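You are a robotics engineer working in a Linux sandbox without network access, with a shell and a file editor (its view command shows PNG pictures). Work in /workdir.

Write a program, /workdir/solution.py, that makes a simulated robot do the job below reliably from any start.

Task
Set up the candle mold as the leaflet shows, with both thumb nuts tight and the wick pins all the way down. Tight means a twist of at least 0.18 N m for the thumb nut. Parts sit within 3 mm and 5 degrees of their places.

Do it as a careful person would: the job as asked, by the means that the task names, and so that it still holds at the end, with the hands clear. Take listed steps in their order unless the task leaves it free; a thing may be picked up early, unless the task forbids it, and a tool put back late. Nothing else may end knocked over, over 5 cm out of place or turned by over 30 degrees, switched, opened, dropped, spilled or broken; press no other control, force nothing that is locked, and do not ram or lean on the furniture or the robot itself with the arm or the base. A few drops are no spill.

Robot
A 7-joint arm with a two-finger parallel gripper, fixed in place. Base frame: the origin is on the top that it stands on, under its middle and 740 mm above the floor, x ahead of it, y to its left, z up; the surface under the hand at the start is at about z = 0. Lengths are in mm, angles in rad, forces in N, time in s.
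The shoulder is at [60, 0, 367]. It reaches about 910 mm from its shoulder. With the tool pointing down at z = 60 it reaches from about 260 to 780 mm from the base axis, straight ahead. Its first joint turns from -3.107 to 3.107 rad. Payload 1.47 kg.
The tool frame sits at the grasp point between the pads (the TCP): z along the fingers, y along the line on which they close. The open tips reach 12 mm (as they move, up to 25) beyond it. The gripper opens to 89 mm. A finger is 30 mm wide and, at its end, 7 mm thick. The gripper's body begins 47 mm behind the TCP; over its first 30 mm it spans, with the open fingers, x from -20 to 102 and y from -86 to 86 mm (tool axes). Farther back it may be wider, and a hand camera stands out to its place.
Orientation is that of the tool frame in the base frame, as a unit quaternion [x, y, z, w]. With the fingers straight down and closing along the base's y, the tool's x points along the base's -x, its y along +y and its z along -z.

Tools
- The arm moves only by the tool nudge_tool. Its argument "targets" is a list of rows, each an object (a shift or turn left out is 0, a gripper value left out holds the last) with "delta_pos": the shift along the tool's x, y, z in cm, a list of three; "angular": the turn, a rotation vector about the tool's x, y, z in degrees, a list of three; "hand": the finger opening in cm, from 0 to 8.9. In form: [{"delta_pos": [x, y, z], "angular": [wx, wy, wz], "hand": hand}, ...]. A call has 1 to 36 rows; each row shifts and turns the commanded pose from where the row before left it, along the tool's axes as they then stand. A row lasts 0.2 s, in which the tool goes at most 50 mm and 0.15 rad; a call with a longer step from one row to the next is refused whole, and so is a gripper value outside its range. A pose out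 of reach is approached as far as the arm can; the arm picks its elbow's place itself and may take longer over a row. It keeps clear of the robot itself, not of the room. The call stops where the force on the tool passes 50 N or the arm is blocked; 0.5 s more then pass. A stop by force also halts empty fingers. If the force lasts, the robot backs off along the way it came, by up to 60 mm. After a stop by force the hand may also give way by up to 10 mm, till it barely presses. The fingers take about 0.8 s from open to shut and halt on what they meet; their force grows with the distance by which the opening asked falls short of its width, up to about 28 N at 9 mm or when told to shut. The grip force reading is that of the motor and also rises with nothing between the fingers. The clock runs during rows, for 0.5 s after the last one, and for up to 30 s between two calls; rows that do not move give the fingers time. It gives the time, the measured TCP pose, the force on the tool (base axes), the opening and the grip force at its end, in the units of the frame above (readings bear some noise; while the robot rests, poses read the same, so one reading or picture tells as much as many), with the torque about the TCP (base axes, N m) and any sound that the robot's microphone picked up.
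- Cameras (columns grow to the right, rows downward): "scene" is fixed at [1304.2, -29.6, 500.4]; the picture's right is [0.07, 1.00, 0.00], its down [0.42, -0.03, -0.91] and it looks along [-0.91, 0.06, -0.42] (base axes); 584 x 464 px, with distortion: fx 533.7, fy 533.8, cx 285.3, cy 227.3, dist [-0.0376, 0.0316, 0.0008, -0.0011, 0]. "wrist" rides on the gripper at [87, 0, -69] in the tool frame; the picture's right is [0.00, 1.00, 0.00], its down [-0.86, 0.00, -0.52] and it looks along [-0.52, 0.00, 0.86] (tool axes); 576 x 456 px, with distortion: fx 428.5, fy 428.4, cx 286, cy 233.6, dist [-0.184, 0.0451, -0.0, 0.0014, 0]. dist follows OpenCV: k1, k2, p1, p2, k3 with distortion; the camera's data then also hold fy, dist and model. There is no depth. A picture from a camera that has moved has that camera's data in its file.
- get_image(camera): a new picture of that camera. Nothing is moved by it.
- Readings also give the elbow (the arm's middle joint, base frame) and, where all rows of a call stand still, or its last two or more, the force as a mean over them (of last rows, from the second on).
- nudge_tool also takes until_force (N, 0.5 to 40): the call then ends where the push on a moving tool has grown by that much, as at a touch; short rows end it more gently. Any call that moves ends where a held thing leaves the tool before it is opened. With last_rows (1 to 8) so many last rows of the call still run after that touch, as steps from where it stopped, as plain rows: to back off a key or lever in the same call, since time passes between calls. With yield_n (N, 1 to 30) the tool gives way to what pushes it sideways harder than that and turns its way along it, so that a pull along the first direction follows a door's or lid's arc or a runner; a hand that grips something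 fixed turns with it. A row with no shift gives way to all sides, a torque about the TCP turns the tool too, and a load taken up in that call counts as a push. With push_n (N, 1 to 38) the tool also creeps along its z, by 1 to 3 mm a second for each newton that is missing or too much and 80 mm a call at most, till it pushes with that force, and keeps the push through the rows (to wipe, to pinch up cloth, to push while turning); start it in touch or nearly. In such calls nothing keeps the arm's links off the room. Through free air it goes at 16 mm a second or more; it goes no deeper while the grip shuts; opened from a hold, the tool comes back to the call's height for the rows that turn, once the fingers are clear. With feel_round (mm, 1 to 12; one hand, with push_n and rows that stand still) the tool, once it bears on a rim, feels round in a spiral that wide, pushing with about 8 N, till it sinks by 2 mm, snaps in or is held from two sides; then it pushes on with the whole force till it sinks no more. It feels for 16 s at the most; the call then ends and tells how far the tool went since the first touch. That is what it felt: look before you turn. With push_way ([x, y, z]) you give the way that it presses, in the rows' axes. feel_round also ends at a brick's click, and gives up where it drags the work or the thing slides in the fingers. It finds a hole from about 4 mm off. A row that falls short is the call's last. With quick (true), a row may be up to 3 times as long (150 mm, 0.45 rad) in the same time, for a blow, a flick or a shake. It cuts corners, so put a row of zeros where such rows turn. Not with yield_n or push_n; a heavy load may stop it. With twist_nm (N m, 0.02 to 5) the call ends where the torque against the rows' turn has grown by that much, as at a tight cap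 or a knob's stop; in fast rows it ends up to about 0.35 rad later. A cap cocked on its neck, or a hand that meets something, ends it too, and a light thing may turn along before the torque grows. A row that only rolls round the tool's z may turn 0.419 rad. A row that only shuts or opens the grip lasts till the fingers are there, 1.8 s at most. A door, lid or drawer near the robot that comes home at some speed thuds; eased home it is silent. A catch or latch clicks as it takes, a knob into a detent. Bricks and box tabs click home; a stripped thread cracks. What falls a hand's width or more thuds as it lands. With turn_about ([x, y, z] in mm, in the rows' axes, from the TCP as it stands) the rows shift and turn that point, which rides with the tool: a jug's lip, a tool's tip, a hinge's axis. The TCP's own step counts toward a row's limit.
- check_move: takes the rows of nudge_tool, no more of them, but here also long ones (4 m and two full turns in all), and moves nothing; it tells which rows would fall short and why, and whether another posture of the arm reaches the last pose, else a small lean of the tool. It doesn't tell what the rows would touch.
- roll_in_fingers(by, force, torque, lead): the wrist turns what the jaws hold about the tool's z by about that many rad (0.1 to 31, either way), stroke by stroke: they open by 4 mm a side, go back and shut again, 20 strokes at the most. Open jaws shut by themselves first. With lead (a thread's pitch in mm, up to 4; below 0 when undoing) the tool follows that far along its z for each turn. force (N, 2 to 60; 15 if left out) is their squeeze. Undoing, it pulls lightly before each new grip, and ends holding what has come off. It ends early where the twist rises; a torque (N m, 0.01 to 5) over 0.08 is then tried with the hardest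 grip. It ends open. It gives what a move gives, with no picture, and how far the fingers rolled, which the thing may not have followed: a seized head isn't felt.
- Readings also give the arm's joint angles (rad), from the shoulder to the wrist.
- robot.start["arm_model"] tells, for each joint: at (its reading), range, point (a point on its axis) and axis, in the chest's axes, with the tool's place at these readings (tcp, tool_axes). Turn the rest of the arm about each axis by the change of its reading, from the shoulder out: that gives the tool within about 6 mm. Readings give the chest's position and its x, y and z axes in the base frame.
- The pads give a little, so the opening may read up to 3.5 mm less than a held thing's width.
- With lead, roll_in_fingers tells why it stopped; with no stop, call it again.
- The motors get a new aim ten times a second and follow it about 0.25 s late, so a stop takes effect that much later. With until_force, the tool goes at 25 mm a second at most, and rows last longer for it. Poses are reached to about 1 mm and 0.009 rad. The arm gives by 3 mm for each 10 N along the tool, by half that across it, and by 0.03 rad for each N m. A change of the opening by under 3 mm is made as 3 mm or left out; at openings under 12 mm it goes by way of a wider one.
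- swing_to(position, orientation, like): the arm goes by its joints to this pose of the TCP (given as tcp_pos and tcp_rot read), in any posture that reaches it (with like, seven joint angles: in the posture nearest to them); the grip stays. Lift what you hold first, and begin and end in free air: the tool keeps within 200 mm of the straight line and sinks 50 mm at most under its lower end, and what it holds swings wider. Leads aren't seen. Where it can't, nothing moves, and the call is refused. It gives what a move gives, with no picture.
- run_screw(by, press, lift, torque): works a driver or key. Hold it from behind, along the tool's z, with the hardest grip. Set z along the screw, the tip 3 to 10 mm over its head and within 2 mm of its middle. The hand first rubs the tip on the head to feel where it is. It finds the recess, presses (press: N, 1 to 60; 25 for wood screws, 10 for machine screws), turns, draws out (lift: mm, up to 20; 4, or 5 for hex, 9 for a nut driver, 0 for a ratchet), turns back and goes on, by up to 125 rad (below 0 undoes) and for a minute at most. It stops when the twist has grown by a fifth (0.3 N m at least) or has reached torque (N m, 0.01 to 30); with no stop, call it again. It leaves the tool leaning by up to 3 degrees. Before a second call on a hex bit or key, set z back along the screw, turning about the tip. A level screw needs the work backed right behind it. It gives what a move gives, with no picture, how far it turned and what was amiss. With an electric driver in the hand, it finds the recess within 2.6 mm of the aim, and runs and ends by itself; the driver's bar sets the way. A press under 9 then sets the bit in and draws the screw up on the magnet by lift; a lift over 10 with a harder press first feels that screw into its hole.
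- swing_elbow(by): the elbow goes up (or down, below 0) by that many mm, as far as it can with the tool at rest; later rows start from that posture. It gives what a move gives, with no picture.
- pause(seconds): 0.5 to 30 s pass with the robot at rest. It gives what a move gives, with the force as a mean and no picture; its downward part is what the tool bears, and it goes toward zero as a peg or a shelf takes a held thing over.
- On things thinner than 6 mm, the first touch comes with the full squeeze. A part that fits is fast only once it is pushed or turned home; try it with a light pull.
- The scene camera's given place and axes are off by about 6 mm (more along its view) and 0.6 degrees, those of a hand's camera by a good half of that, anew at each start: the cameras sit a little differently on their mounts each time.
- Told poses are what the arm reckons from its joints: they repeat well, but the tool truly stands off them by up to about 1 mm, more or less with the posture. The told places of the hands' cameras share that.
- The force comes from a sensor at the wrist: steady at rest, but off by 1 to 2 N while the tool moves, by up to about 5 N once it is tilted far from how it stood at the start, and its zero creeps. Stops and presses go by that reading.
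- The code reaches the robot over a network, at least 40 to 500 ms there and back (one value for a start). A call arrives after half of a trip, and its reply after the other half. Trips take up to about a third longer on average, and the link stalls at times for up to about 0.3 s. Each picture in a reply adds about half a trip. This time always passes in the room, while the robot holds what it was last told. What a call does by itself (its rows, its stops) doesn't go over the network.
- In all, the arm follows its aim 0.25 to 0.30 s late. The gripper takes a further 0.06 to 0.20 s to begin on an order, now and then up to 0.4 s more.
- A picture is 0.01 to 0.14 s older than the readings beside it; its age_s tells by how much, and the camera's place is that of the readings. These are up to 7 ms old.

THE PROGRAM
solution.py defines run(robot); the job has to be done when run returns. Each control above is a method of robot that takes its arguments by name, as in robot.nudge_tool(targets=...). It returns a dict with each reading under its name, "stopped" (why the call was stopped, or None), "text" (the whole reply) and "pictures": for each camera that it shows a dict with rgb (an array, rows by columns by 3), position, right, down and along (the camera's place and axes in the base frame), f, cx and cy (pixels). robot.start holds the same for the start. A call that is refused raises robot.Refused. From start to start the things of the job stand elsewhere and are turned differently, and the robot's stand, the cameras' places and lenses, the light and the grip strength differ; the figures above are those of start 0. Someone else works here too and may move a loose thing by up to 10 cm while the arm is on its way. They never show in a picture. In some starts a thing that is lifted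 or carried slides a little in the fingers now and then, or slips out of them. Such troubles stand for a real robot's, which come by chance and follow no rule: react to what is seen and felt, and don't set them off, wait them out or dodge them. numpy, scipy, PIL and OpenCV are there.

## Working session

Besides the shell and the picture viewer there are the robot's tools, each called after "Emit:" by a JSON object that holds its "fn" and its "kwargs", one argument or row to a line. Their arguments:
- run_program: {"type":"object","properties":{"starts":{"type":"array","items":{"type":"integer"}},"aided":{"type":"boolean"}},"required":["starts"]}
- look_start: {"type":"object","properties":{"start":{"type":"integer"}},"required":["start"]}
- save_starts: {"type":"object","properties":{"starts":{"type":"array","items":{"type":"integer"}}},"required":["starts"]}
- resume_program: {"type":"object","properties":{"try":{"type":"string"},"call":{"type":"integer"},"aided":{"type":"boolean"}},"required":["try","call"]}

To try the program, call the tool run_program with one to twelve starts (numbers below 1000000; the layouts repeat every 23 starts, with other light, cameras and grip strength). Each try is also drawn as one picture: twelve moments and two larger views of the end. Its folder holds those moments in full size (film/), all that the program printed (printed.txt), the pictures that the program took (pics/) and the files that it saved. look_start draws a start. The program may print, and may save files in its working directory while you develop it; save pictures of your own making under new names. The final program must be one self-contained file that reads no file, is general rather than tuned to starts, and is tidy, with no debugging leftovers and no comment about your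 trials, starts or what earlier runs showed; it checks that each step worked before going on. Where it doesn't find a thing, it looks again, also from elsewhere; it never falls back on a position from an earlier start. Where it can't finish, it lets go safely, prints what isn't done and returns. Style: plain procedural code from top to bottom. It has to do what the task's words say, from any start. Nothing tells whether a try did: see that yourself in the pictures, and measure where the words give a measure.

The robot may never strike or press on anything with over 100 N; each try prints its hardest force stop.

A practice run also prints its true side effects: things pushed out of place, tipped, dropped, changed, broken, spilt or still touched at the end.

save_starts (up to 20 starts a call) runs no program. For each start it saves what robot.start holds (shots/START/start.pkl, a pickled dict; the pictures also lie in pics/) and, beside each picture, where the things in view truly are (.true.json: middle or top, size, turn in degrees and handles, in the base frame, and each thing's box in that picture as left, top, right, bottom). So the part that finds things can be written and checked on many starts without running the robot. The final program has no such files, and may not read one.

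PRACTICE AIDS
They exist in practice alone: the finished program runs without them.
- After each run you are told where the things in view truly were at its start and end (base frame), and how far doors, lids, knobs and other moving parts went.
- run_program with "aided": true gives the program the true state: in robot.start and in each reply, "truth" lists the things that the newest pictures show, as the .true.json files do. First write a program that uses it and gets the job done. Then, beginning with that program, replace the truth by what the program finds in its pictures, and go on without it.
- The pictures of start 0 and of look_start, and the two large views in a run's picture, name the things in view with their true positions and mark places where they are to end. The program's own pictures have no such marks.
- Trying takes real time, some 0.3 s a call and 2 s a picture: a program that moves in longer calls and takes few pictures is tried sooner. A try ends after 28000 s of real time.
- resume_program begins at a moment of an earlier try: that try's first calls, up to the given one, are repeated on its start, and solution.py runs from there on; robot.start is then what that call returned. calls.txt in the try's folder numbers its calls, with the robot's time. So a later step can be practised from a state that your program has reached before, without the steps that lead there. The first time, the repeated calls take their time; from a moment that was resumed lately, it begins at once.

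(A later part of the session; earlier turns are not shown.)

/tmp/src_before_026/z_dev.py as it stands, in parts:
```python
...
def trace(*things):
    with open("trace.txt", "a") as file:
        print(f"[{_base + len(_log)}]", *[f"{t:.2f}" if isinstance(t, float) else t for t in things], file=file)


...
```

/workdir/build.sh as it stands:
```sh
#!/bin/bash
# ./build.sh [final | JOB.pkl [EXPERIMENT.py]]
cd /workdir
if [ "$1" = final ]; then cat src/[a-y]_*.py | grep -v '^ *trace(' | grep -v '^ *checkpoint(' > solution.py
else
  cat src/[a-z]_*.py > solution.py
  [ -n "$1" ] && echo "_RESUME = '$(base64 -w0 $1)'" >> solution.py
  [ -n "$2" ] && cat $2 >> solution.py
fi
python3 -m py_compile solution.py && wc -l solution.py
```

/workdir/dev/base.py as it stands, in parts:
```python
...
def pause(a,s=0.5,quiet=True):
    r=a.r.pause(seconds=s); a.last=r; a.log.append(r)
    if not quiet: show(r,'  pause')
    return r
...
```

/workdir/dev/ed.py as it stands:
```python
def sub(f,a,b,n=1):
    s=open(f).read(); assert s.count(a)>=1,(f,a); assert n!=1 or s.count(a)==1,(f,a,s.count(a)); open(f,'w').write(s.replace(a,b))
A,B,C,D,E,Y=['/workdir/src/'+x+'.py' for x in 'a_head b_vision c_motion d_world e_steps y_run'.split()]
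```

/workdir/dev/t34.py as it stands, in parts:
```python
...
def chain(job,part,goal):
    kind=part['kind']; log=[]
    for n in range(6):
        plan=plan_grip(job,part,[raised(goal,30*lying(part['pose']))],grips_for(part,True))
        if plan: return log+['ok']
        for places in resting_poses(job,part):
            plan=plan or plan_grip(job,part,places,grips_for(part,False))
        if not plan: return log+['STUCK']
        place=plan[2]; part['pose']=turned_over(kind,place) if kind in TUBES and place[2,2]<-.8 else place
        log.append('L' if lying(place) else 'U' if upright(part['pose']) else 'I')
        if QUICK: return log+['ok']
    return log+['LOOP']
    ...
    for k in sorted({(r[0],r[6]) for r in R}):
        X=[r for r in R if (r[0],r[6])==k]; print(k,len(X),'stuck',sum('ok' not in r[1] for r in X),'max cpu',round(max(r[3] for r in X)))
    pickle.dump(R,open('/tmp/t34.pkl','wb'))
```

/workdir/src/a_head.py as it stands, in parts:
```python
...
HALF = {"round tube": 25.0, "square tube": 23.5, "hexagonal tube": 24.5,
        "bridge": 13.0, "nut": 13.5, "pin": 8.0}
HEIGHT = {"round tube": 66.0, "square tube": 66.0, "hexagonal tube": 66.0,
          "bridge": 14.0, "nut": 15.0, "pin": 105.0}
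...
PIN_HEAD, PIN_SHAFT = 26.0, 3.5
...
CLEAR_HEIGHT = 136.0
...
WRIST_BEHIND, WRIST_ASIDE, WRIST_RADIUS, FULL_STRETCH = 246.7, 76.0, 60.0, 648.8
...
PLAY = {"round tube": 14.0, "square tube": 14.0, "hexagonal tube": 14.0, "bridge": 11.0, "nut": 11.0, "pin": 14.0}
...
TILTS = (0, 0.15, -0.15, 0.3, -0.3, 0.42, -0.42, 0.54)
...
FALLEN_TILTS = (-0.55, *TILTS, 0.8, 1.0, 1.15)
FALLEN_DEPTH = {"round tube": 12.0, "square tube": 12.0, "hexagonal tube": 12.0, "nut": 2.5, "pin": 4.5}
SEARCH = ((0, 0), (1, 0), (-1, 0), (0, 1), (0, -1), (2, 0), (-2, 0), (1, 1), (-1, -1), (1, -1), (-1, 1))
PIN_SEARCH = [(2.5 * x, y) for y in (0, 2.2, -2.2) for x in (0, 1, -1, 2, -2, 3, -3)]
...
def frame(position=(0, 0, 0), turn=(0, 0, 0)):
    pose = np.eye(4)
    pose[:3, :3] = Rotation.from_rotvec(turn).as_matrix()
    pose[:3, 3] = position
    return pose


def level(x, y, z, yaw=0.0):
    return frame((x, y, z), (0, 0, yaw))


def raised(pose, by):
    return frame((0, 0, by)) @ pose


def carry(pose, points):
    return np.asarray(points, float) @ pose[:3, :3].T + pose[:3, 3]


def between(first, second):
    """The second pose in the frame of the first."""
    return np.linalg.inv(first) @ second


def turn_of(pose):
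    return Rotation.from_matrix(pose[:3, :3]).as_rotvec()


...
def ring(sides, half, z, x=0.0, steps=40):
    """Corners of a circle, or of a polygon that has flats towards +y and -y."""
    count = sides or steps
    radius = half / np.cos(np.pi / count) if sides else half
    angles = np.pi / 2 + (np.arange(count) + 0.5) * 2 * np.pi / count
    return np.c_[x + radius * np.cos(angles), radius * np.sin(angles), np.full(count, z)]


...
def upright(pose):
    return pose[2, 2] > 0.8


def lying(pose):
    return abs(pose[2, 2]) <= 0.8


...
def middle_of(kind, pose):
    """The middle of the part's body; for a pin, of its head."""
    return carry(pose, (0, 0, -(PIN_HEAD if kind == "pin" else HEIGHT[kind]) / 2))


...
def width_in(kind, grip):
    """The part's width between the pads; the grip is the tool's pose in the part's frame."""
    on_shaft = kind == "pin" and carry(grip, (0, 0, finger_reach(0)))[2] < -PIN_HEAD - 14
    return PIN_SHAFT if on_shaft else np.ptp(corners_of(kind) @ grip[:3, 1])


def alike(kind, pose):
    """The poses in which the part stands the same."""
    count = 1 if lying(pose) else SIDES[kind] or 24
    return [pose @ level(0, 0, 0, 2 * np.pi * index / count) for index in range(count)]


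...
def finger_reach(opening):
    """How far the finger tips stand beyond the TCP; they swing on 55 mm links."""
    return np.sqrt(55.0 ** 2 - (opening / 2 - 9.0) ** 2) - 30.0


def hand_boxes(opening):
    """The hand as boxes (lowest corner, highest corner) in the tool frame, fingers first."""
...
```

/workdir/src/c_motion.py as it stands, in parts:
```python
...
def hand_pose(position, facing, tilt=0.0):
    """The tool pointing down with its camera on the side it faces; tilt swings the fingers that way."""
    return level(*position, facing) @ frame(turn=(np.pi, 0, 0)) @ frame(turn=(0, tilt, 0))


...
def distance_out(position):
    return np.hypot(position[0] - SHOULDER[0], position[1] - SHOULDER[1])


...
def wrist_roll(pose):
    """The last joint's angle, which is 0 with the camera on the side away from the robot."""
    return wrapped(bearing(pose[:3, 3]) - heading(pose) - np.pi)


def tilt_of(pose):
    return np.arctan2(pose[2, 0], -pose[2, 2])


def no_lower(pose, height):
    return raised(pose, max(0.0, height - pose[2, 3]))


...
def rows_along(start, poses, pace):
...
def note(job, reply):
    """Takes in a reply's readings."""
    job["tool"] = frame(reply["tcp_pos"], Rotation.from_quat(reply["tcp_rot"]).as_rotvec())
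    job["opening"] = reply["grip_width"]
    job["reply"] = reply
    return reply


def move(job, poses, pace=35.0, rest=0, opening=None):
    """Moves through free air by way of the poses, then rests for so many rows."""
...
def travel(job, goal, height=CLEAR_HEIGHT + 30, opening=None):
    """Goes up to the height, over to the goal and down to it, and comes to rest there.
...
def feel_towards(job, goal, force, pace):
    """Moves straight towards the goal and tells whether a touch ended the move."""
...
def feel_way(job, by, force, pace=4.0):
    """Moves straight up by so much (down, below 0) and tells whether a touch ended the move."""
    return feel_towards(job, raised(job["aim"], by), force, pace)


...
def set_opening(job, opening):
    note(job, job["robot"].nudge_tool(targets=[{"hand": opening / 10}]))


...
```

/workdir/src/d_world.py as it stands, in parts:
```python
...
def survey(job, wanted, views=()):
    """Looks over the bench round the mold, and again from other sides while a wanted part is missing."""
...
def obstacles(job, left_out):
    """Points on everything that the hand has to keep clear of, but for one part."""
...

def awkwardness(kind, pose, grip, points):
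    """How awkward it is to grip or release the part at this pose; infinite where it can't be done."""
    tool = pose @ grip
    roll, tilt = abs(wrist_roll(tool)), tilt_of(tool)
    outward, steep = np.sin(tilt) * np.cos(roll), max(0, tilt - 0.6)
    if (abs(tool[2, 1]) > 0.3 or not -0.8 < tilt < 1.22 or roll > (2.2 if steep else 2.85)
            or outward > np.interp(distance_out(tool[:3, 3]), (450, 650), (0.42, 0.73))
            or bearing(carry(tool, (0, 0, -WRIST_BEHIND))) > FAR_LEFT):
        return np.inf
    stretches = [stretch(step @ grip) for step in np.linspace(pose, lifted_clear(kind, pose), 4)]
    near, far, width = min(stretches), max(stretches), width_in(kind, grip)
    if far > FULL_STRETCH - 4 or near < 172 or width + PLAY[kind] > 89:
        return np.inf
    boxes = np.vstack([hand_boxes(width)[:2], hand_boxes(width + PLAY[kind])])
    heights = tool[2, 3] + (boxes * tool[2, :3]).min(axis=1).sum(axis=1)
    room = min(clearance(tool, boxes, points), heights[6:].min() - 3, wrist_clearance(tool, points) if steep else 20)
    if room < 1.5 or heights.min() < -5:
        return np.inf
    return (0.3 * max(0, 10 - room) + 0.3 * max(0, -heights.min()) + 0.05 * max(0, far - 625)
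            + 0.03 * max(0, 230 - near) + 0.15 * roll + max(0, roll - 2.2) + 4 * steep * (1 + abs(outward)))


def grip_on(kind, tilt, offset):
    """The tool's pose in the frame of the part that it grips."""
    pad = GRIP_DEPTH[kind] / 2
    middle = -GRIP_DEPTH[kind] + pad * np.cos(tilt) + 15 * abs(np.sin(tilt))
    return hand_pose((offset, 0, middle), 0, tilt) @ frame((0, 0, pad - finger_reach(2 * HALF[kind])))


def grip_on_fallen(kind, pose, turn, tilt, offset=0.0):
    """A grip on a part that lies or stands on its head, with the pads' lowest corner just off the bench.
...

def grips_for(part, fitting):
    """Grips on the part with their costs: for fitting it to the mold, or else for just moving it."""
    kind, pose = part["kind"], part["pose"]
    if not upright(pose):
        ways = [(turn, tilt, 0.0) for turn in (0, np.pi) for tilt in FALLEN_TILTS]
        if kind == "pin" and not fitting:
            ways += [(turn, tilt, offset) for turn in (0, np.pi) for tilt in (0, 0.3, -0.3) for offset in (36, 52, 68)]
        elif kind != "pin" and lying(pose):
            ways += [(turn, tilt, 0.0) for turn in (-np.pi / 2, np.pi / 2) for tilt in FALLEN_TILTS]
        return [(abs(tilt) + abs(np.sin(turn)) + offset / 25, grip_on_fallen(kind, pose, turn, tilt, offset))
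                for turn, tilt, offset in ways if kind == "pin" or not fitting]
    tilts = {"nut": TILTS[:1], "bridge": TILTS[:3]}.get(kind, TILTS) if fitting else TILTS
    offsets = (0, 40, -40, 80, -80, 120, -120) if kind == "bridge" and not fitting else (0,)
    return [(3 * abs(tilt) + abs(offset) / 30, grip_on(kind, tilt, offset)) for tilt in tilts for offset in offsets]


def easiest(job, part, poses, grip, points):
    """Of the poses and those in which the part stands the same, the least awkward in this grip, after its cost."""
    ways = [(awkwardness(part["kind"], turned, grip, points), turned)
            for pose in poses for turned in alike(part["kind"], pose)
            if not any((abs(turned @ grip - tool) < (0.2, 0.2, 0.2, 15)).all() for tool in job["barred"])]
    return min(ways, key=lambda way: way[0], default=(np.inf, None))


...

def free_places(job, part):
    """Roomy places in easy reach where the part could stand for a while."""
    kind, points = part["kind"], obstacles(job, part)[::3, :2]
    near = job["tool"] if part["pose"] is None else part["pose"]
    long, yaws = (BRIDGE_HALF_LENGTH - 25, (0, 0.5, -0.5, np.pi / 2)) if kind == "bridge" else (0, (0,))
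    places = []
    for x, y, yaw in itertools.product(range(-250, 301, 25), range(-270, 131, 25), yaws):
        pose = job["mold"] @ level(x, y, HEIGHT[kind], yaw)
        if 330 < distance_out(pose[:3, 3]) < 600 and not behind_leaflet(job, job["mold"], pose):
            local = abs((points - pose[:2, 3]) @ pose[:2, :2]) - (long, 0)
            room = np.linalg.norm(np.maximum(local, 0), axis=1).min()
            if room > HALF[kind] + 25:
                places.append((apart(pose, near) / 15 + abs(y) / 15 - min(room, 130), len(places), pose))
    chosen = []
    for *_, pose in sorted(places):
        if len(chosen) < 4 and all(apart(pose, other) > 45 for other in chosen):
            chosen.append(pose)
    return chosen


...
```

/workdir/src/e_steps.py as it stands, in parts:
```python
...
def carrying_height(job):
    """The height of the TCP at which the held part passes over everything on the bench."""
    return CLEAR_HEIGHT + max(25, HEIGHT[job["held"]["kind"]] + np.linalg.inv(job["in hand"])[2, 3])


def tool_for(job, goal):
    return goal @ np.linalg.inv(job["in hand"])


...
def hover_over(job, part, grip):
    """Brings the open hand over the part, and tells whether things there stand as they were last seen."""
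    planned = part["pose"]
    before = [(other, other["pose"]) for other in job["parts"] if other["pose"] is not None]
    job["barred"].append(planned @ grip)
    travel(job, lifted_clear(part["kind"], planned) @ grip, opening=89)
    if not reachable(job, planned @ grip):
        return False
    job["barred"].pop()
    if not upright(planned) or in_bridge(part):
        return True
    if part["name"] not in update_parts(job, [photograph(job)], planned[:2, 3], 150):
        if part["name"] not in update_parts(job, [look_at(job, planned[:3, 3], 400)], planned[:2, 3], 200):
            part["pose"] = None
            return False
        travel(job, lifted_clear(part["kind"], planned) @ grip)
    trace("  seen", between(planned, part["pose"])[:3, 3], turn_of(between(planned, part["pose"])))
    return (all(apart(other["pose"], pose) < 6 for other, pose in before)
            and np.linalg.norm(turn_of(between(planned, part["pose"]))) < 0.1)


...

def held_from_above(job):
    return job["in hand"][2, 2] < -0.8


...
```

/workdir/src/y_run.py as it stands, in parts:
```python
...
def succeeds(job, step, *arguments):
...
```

```bash
cd /workdir; cp -r src /tmp/src_029; python3 - <<'EOF'
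exec(open('dev/ed.py').read())
sub(D,'''def awkwardness(kind, pose, grip, points):
    """How awkward it is to grip or release the part at this pose; infinite where it can't be done."""
''','''def awkwardness(kind, pose, grip, points, shut=False):
    """How awkward it is to grip the part at this pose, or to touch it with shut fingers; infinite if impossible."""
''')
sub(D,'''    near, far, width = min(stretches), max(stretches), width_in(kind, grip)
    if far > FULL_STRETCH - 4 or near < 172 or width + PLAY[kind] > 89:
        return np.inf
    boxes = np.vstack([hand_boxes(width)[:2], hand_boxes(width + PLAY[kind])])
''','''    near, far = min(stretches), max(stretches)
    width, play = (0, 0) if shut else (width_in(kind, grip), PLAY[kind])
    if far > FULL_STRETCH - 4 or near < 172 or width + play > 89:
        return np.inf
    boxes = np.vstack([hand_boxes(width)[:2], hand_boxes(width + play)])
''')
old=open(D).read()
a=old.index('def grips_for('); b=old.index('def easiest(')
sub(D,old[a:b],'''def grips_on_fallen(kind, pose, fitting):
    """Grips on a part that is not upright, with their costs. Only a pin can be fitted straight from there."""
    ways = [(turn, tilt, 0.0) for turn in (0, np.pi) for tilt in FALLEN_TILTS if kind == "pin" or not fitting]
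    if kind == "pin" and not fitting:
        ways += itertools.product((0, np.pi), (0, 0.3, -0.3), (36, 52, 68))
    elif lying(pose) and not fitting:
        ways += itertools.product((-np.pi / 2, np.pi / 2), FALLEN_TILTS, [0.0])
    grips = [(abs(tilt) + abs(np.sin(turn)) + offset / 25, grip_on_fallen(kind, pose, turn, tilt, offset))
             for turn, tilt, offset in ways]
    if kind == "nut" and not fitting:
        turns = np.arange(0, 6, np.pi / 8) if lying(pose) else [0.0]
        grips += [(4 + abs(tilt) + abs(np.sin(2 * turn)), grip_on_fallen(kind, pose, turn, tilt) @ frame((shift, 0, 0)))
                  for turn in turns for tilt in TILTS[:3] for shift in (0, OFF_CENTRE, -OFF_CENTRE)]
    return grips


def grips_for(part, fitting):
    """Grips on the part with their costs: for fitting it to the mold, or else for just moving it."""
    kind, pose = part["kind"], part["pose"]
    if not upright(pose):
        return grips_on_fallen(kind, pose, fitting)
    tilts = {"nut": TILTS[:1], "bridge": TILTS[:3]}.get(kind, TILTS) if fitting else TILTS
    offsets = {"nut": (OFF_CENTRE, -OFF_CENTRE), "bridge": (40, -40, 80, -80, 120, -120)}.get(kind, ())
    return [(3 * abs(tilt) + abs(offset) / 30, grip_on(kind, tilt, offset))
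            for tilt in tilts for offset in (0, *(() if fitting else offsets))]


''')
sub(D,'''def free_places(job, part):
''','''def plan_drag(job, part):
    """Where the shut fingers touch the part's top to draw it out into the open and which way they go, or None."""
    kind, pose, points = part["kind"], part["pose"], obstacles(job, part)
    top = middle_of(kind, pose) + (0, 0, HALF[kind] if lying(pose) else HEIGHT[kind] / 2)

    def openness(way):
        spots = (top + np.outer((0.2, 0.5, 1), way))[:, :2]
        room = np.linalg.norm(points[:, None, :2] - spots, axis=2).min(axis=0)
        return np.minimum(room, DRAG).sum() - max(0, abs(distance_out(spots[-1]) - 460) - 100)

    way = max(ring(0, DRAG, 0, steps=24), key=openness)
    best, plan = np.inf, None
    for tilt, shift, facing in itertools.product(TILTS, (0, OFF_CENTRE, -OFF_CENTRE), np.arange(0, 6.2, np.pi / 12)):
        touch, cost = hand_pose(top, facing, tilt) @ frame((shift, 0, -finger_reach(0))), 3 * abs(tilt) + abs(shift) / 30
        for share in (0, 0.5, 1):
            if cost < best:
                cost += awkwardness(kind, frame(share * way) @ pose, between(pose, touch), points, shut=True)
        if cost < best and not barred(job, touch):
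            best, plan = cost, (touch, way)
    trace("  drag plan", part["name"], best, way, *([] if plan is None else ["tilt", tilt_of(plan[0]), "roll", wrist_roll(plan[0])]))
    return plan


def free_places(job, part):
''')
sub(D,'''            for pose in poses for turned in alike(part["kind"], pose)
            if not any((abs(turned @ grip - tool) < (0.2, 0.2, 0.2, 15)).all() for tool in job["barred"])]
''','''            for pose in poses for turned in alike(part["kind"], pose) if not barred(job, turned @ grip)]
''')
sub(D,'''def easiest(job,''','''def barred(job, tool):
    """Whether the hand has already failed to get to about this pose."""
    return any((abs(tool - other) < (0.2, 0.2, 0.2, 15)).all() for other in job["barred"])


def easiest(job,''')
sub(A,'''SEARCH = ((0, 0)''','''# For a part that is hemmed in: how far from the pads' middle it may be met, and how far it is drawn out.
OFF_CENTRE, DRAG = 9.0, 60.0
SEARCH = ((0, 0)''')
sub(E,'''def held_from_above(job):
''','''def drag_out(job, part):
    """Draws a part that can't be gripped where it is into the open, pressing lightly on it with the finger tips."""
    plan, part["pose"] = plan_drag(job, part), None
    if plan is None:
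        raise RuntimeError(f"there is no room to get at the {part['name']}")
    touch, way = plan
    job["barred"].append(touch)
    travel(job, no_lower(touch, CLEAR_HEIGHT + 30), opening=0)
    feel_way(job, touch[2, 3] + 10 - job["aim"][2, 3], 4) or feel_way(job, -14, 3, 1.0)
    trace("  drag touch", job["tool"][2, 3] - touch[2, 3], job["reply"]["stopped"])
    if job["tool"][2, 3] < touch[2, 3] + 8:
        rows = [{}] * 4 + rows_along(job["aim"], [frame(way) @ job["aim"]], 3)
        note(job, job["robot"].nudge_tool(targets=rows, push_n=4))
        job["aim"] = job["tool"]
        trace("  dragged", job["tool"][:3, 3] - touch[:3, 3], job["reply"]["stopped"], job["reply"]["ft_force"])
    move(job, [no_lower(job["aim"], CLEAR_HEIGHT + 30)], 15)


def held_from_above(job):
''')
sub(E,'''            part["pose"] = None
            raise RuntimeError(f"there is no room to grip the {part['name']}")
''','''            drag_out(job, part)
            continue
''')
sub('dev/t34.py',"if not plan: return log+['STUCK']","if not plan: return log+(['drag'] if plan_drag(job,part) else ['STUCK'])")
sub('dev/t34.py',"'stuck',sum('ok' not in r[1] for r in X)","'drag',sum('drag' in r[1] for r in X),'stuck',sum('STUCK' in r[1] for r in X)")
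EOF
export OMP_NUM_THREADS=1 OPENBLAS_NUM_THREADS=1; time python3 dev/t34.py niutsp 1
```

```text
('nut inv', 'block') 18 drag 2 stuck 1 max cpu 4
('nut inv', 'leaflet') 5 drag 0 stuck 0 max cpu 2
('nut inv', 'plate') 23 drag 1 stuck 0 max cpu 5
('nut inv', 'stand') 1 drag 0 stuck 0 max cpu 1
('nut lie', 'block') 18 drag 2 stuck 1 max cpu 2
('nut lie', 'leaflet') 6 drag 1 stuck 1 max cpu 1
('nut lie', 'plate') 22 drag 0 stuck 0 max cpu 1
('nut lie', 'stand') 1 drag 0 stuck 0 max cpu 0
('nut up', 'block') 18 drag 3 stuck 1 max cpu 4
('nut up', 'leaflet') 5 drag 0 stuck 0 max cpu 1
('nut up', 'plate') 23 drag 1 stuck 0 max cpu 4
('nut up', 'stand') 1 drag 0 stuck 0 max cpu 0
('pin lie', 'block') 35 drag 12 stuck 0 max cpu 1
('pin lie', 'leaflet') 3 drag 0 stuck 0 max cpu 0
('pin lie', 'plate') 30 drag 4 stuck 1 max cpu 1
('pin lie', 'stand') 1 drag 1 stuck 0 max cpu 0
('tube lie', 'leaflet') 15 drag 1 stuck 1 max cpu 0
('tube lie', 'plate') 49 drag 1 stuck 0 max cpu 0
('tube lie', 'stand') 8 drag 0 stuck 0 max cpu 0
('tube up', 'leaflet') 12 drag 0 stuck 0 max cpu 0
('tube up', 'plate') 52 drag 1 stuck 0 max cpu 0
('tube up', 'stand') 8 drag 3 stuck 0 max cpu 0
real	2m19.746s
user	4m26.405s
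sys	0m0.786s
```

```bash
cd /workdir; cat > exp/e6.py <<'EOF'


def _told(job, part):
    reply = job["robot"].get_image(camera="wrist")
    return [(t["centre"], t.get("tilt")) for t in reply.get("truth", []) if t["name"].split()[-1] == part["kind"]]


def _fetch(job, part, goal):
    for _ in range(4):
        if succeeds(job, pick_up, part, goal):
            return True
        succeeds(job, recover) or succeeds(job, recover) or succeeds(job, let_go)
    return False


def _shove(job, part, wall, normal):
    kind, pose = part["kind"], part["pose"]
    middle = middle_of(kind, pose) - (10 * pose[:3, 2] if kind == "pin" else 0)
    gap = (middle - wall) @ normal
    if gap > 110 or gap < 5:
        return
    points = obstacles(job, part)
    best = None
    for sign in (0, np.pi):
        facing = np.arctan2(normal[1], normal[0]) + sign
        start = hand_pose((middle + 42 * normal) * (1, 1, 0) + (0, 0, 3 + finger_reach(0)), facing)
        end = frame(-normal * (gap + 42 - 15 - 2 * HALF[kind] * (0.9 if kind == "pin" else 0.8))) @ start
        if all(awkwardness(kind, pose, between(pose, tool), points, True) < np.inf for tool in (start, end)):
            best = start, end
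            break
    if best is None:
        trace("## no shove")
        return
    start, end = best
    travel(job, no_lower(start, CLEAR_HEIGHT + 30), opening=0)
    if not feel_way(job, start[2, 3] - job["aim"][2, 3], 4):
        feel_towards(job, end, 4, 3.0)
        move(job, [frame(normal * 15) @ job["aim"]], 5)
    move(job, [no_lower(job["aim"], CLEAR_HEIGHT + 30)], 15)


def _trial(job, part, goal, rng):
    mold, kind = job["mold"], part["kind"]
    points = obstacles(job, part)
    for _ in range(200):
        side = rng.choice((-1, 1))
        if rng.random() < (0.6 if kind == "nut" else 0.35):
            wall, name = carry(mold, (rng.uniform(-120, 120), 42 * side, 0)), "plate"
        else:
            wall, name = carry(mold, (299 + rng.uniform(-55, 55), 41 + 21 * side, 0)), "block"
        normal = mold[:3, 1] * side
        place = level(*(wall + 62 * normal)[:2], HEIGHT[kind] + (25 if kind == "nut" else 8), rng.uniform(0, 6.28))
        lean = rng.choice((0, 0.7, 0.9)) if kind == "nut" else 0.35
        tool = tool_for(job, place)
        tool = frame(tool[:3, 3], turn_of(tool)) @ frame(turn=(0, lean * rng.choice((-1, 1)), 0))
        grip = np.linalg.inv(job["in hand"])
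        if kind == "pin" and abs(tool[:3, 0] @ normal) > 0.3:
            continue
        if awkwardness(kind, tool @ job["in hand"], grip, points) < 4:
            break
    else:
        raise RuntimeError("test: no spot")
    travel(job, raised(tool, 100), carrying_height(job))
    feel_way(job, -100, 5)
    set_opening(job, job["width"] + 12)
    job["robot"].pause(seconds=1)
    job["held"], part["pose"] = None, None
    move(job, [no_lower(job["aim"], CLEAR_HEIGHT + 30)], 15)
    survey(job, [part])
    if part["pose"] is not None and (kind == "nut" or lying(part["pose"])):
        succeeds(job, _shove, part, wall, normal)
    part["pose"] = None
    trace("## placed", part["name"], name, "wall", wall, "told", _told(job, part))


def _tests(job):
    rng = np.random.default_rng(int(abs(job["mold"][:3, 3]).sum() * 100))
    bridge = job["parts"][3]
    for part, goal, count in ((job["parts"][4], job["mold"] @ level(-125, 0, 116.6), 3), (job["parts"][6], bridge["pose"] @ level(0, 0, PIN_HEAD), 2)):
        for index in range(count + 1):
            fetched = _fetch(job, part, goal)
            trace("## fetched" if fetched else "## FAILED", part["name"], index)
            if not fetched:
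                print("FAILED", part["name"], index)
                part["placed"], part["pose"] = True, level(2000, 2000, 100)
                break
            if index == count or len(_log) > 820:
                succeeds(job, recover) or succeeds(job, let_go)
                break
            if not succeeds(job, _trial, part, goal, rng):
                succeeds(job, recover) or succeeds(job, let_go)


_steps_of = steps_of
PATIENCE = 9000


def steps_of(job):
    return _steps_of(job)[:7] + [("tests", _tests)]


def print(*things, **named):
    import builtins
    if named or not str(things[0]).startswith("Trouble"):
        builtins.print(*things, **named)
EOF
./build.sh "" exp/e6.py
```

```text
1907 solution.py
```

Emit:
{"fn": "run_program", "kwargs": {
  "starts": [3,0,6,8,12,21],
  "aided": true
}}

```text
start 3: the program ran to its end; ended at 1642 s after 887 calls; force stops 0; side effects: cm nut on the floor; picture: runs/030_start3/film.png
truly, at the start (base frame, mm): round mold tube middle [248.0, 729.0, 33.0], turned 80.0 degrees; square mold tube middle [411.0, 500.0, 33.0], turned -88.0 degrees; hexagonal mold tube middle [151.0, 646.0, 33.0], turned 135.0 degrees; wick bridge middle [114.0, 442.0, 7.0], turned 114.0 degrees; wick pin middle [334.0, 203.0, 59.0], turned -90.0 degrees; wick pin middle [333.0, 151.0, 59.0], turned -90.0 degrees; wick pin middle [334.0, 98.0, 59.0], turned -90.0 degrees; thumb nut middle [215.0, 267.0, 8.0], turned 37.0 degrees; thumb nut middle [382.0, 410.0, 8.0], turned -59.0 degrees; kitchen scale tare button middle [471.0, -109.0, 19.0], slid to -0.0 (shut 0.0, open 2.0); kitchen scale middle [565.0, -70.0, 9.0], turned -100.0 degrees
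truly, at the end (base frame, mm): round mold tube middle [293.0, 522.0, 49.0], turned 66.0 degrees; square mold tube middle [293.0, 450.0, 49.0], turned -90.0 degrees; hexagonal mold tube middle [293.0, 378.0, 49.0], turned 150.0 degrees; wick bridge middle [293.0, 450.0, 89.0], turned 90.0 degrees; wick pin middle [76.0, 435.0, 8.0], turned 180.0 degrees; wick pin middle [333.0, 151.0, 59.0], turned -90.0 degrees; wick pin middle [334.0, 98.0, 59.0], turned -90.0 degrees; thumb nut middle [215.0, 267.0, 8.0], turned 37.0 degrees
truly, parts that move: kitchen scale tare button slides from 0 (shut) to 2 (open) mm: -0 at the start, -0 to -0 on the way, -0 at the end
FAILED first nut 3
The mold is set up.
cpu 396 calls 887 pictures 219

start 0: the program ran to its end; ended at 1251 s after 609 calls; force stops 0; side effects: none; picture: runs/030_start0/film.png
truly, at the start (base frame, mm): round mold tube middle [322.0, -67.0, 33.0], turned -163.0 degrees; square mold tube middle [425.0, 230.0, 33.0], turned 89.0 degrees; hexagonal mold tube middle [233.0, 160.0, 33.0], turned 136.0 degrees; wick bridge middle [531.0, -125.0, 7.0], turned 142.0 degrees; wick pin middle [697.0, 134.0, 59.0], turned 0.0 degrees; wick pin middle [749.0, 133.0, 59.0], turned 0.0 degrees; wick pin middle [802.0, 134.0, 59.0], turned 0.0 degrees; thumb nut middle [764.0, -38.0, 8.0], turned 48.0 degrees; thumb nut middle [623.0, 46.0, 8.0], turned -53.0 degrees
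truly, at the end (base frame, mm): round mold tube middle [377.0, 93.0, 49.0], turned -133.0 degrees; square mold tube middle [450.0, 93.0, 49.0], turned 90.0 degrees; hexagonal mold tube middle [522.0, 93.0, 49.0], turned 120.0 degrees; wick bridge middle [449.0, 93.0, 89.0], turned 180.0 degrees; wick pin middle [509.0, 43.0, 8.0], turned -90.0 degrees; wick pin middle [749.0, 134.0, 59.0], turned 0.0 degrees; wick pin middle [802.0, 134.0, 59.0], turned 0.0 degrees; thumb nut middle [764.0, -38.0, 8.0], turned 48.0 degrees; thumb nut middle [627.0, -126.0, 8.0], turned -173.0 degrees; leaflet middle [414.0, 398.0, 133.0], turned 7.0 degrees
truly, parts that move: kitchen scale tare button slides from 0 (shut) to 2 (open) mm: -0 at the start, -0 to -0 on the way, -0 at the end
FAILED first pin 1
The mold is set up.
cpu 224 calls 609 pictures 145

start 6: the program ran to its end; ended at 928 s after 487 calls; force stops 0; side effects: none; picture: runs/030_start6/film.png
truly, at the start (base frame, mm): round mold tube middle [259.0, 189.0, 33.0], turned 135.0 degrees; square mold tube middle [313.0, 426.0, 33.0], turned -157.0 degrees; hexagonal mold tube middle [47.0, 303.0, 33.0], turned 169.0 degrees; wick bridge middle [601.0, 128.0, 7.0], turned 153.0 degrees; wick pin middle [597.0, 334.0, 59.0], turned 0.0 degrees; wick pin middle [649.0, 333.0, 59.0], turned 0.0 degrees; wick pin middle [702.0, 334.0, 59.0], turned 0.0 degrees; thumb nut middle [410.0, 439.0, 8.0], turned -23.0 degrees; thumb nut middle [468.0, 463.0, 8.0], turned -116.0 degrees; leaflet middle [385.0, 608.0, 133.0], turned -1.0 degrees; milk pan middle [-150.0, 565.0, 49.0], turned 160.0 degrees
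truly, at the end (base frame, mm): round mold tube middle [278.0, 293.0, 49.0], turned 135.0 degrees; square mold tube middle [350.0, 293.0, 49.0], turned -180.0 degrees; hexagonal mold tube middle [422.0, 293.0, 49.0], turned 60.0 degrees; wick bridge middle [350.0, 292.0, 89.0], turned 180.0 degrees; wick pin middle [655.0, 86.0, 8.0], turned 0.0 degrees; wick pin middle [649.0, 333.0, 59.0], turned 0.0 degrees; wick pin middle [702.0, 334.0, 59.0], turned 0.0 degrees; thumb nut middle [527.0, 123.0, 8.0], turned 38.0 degrees; thumb nut middle [468.0, 463.0, 8.0], turned -116.0 degrees
truly, parts that move: kitchen scale tare button slides from 0 (shut) to 2 (open) mm: -0 at the start, -0 to -0 on the way, -0 at the end
The mold is set up.
cpu 71 calls 487 pictures 105

start 8: the program ran to its end; ended at 1507 s after 764 calls; force stops 1, the hardest at 50 N; side effects: none; picture: runs/030_start8/film.png
truly, at the start (base frame, mm): round mold tube middle [248.0, 764.0, 33.0], turned 138.0 degrees; square mold tube middle [106.0, 708.0, 33.0], turned -81.0 degrees; hexagonal mold tube middle [347.0, 568.0, 33.0], turned -167.0 degrees; wick bridge middle [65.0, 435.0, 7.0], turned -61.0 degrees; wick pin middle [284.0, 253.0, 59.0], turned -90.0 degrees; wick pin middle [284.0, 201.0, 59.0], turned -90.0 degrees; wick pin middle [284.0, 148.0, 59.0], turned -90.0 degrees; thumb nut middle [328.0, 432.0, 8.0], turned 113.0 degrees; thumb nut middle [341.0, 155.0, 8.0], turned 54.0 degrees; leaflet middle [573.0, 546.0, 133.0], turned -90.0 degrees
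truly, at the end (base frame, mm): round mold tube middle [243.0, 572.0, 49.0], turned 138.0 degrees; square mold tube middle [244.0, 500.0, 49.0], turned -90.0 degrees; hexagonal mold tube middle [243.0, 428.0, 49.0], turned -150.0 degrees; wick bridge middle [244.0, 501.0, 89.0], turned -90.0 degrees; wick pin middle [284.0, 253.0, 59.0], turned -90.0 degrees; wick pin middle [282.0, 201.0, 59.0], turned -90.0 degrees; wick pin middle [375.0, 538.0, 6.0], turned 1.0 degrees; thumb nut middle [48.0, 500.0, 8.0], turned -157.0 degrees; leaflet middle [573.0, 546.0, 133.0], turned -90.0 degrees
truly, parts that move: kitchen scale tare button slides from 0 (shut) to 2 (open) mm: -0 at the start, -0 to -0 on the way, -0 at the end
The mold is set up.
cpu 165 calls 764 pictures 141

start 12: the program ran to its end; ended at 1473 s after 718 calls; force stops 0; side effects: none; picture: runs/030_start12/film.png
truly, at the start (base frame, mm): round mold tube middle [304.0, 722.0, 33.0], turned -57.0 degrees; square mold tube middle [395.0, 610.0, 33.0], turned 140.0 degrees; hexagonal mold tube middle [192.0, 603.0, 33.0], turned -21.0 degrees; wick bridge middle [92.0, 413.0, 7.0], turned 72.0 degrees; wick pin middle [334.0, 203.0, 59.0], turned -90.0 degrees; wick pin middle [333.0, 151.0, 59.0], turned -90.0 degrees; wick pin middle [334.0, 98.0, 59.0], turned -90.0 degrees; thumb nut middle [407.0, 167.0, 8.0], turned -5.0 degrees; thumb nut middle [227.0, 60.0, 8.0], turned 161.0 degrees
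truly, at the end (base frame, mm): round mold tube middle [293.0, 523.0, 49.0], turned -73.0 degrees; square mold tube middle [293.0, 450.0, 49.0], turned 180.0 degrees; hexagonal mold tube middle [293.0, 378.0, 49.0], turned -30.0 degrees; wick bridge middle [293.0, 450.0, 89.0], turned 90.0 degrees; wick pin middle [49.0, 512.0, 8.0], turned 0.0 degrees; wick pin middle [333.0, 151.0, 59.0], turned -90.0 degrees; wick pin middle [334.0, 98.0, 59.0], turned -90.0 degrees; thumb nut middle [121.0, 402.0, 8.0], turned 52.0 degrees; thumb nut middle [227.0, 60.0, 8.0], turned 161.0 degrees
truly, parts that move: kitchen scale tare button slides from 0 (shut) to 2 (open) mm: -0 at the start, -0 to -0 on the way, -0 at the end
The mold is set up.
cpu 151 calls 718 pictures 158

start 21: the program ran to its end; ended at 1550 s after 794 calls; force stops 0; side effects: cm nut on the floor; picture: runs/030_start21/film.png
truly, at the start (base frame, mm): round mold tube middle [257.0, 8.0, 33.0], turned 154.0 degrees; square mold tube middle [145.0, 261.0, 33.0], turned -26.0 degrees; hexagonal mold tube middle [369.0, 346.0, 33.0], turned 179.0 degrees; wick bridge middle [527.0, 32.0, 7.0], turned -47.0 degrees; wick pin middle [647.0, 284.0, 59.0], turned 0.0 degrees; wick pin middle [699.0, 283.0, 59.0], turned 0.0 degrees; wick pin middle [752.0, 284.0, 59.0], turned 0.0 degrees; thumb nut middle [454.0, 339.0, 8.0], turned -133.0 degrees; thumb nut middle [621.0, 376.0, 8.0], turned -47.0 degrees
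truly, at the end (base frame, mm): round mold tube middle [328.0, 243.0, 49.0], turned -176.0 degrees; square mold tube middle [400.0, 243.0, 49.0], turned -90.0 degrees; hexagonal mold tube middle [472.0, 243.0, 49.0], turned -180.0 degrees; wick bridge middle [400.0, 243.0, 89.0], turned 0.0 degrees; wick pin middle [867.0, 346.0, 8.0], turned -99.0 degrees; wick pin middle [699.0, 284.0, 59.0], turned 0.0 degrees; wick pin middle [752.0, 284.0, 59.0], turned 0.0 degrees; thumb nut middle [621.0, 376.0, 8.0], turned -47.0 degrees
truly, parts that move: kitchen scale tare button slides from 0 (shut) to 2 (open) mm: -0 at the start, -0 to -0 on the way, -0 at the end
FAILED first nut 3
FAILED first pin 2
The mold is set up.
cpu 341 calls 794 pictures 201
```

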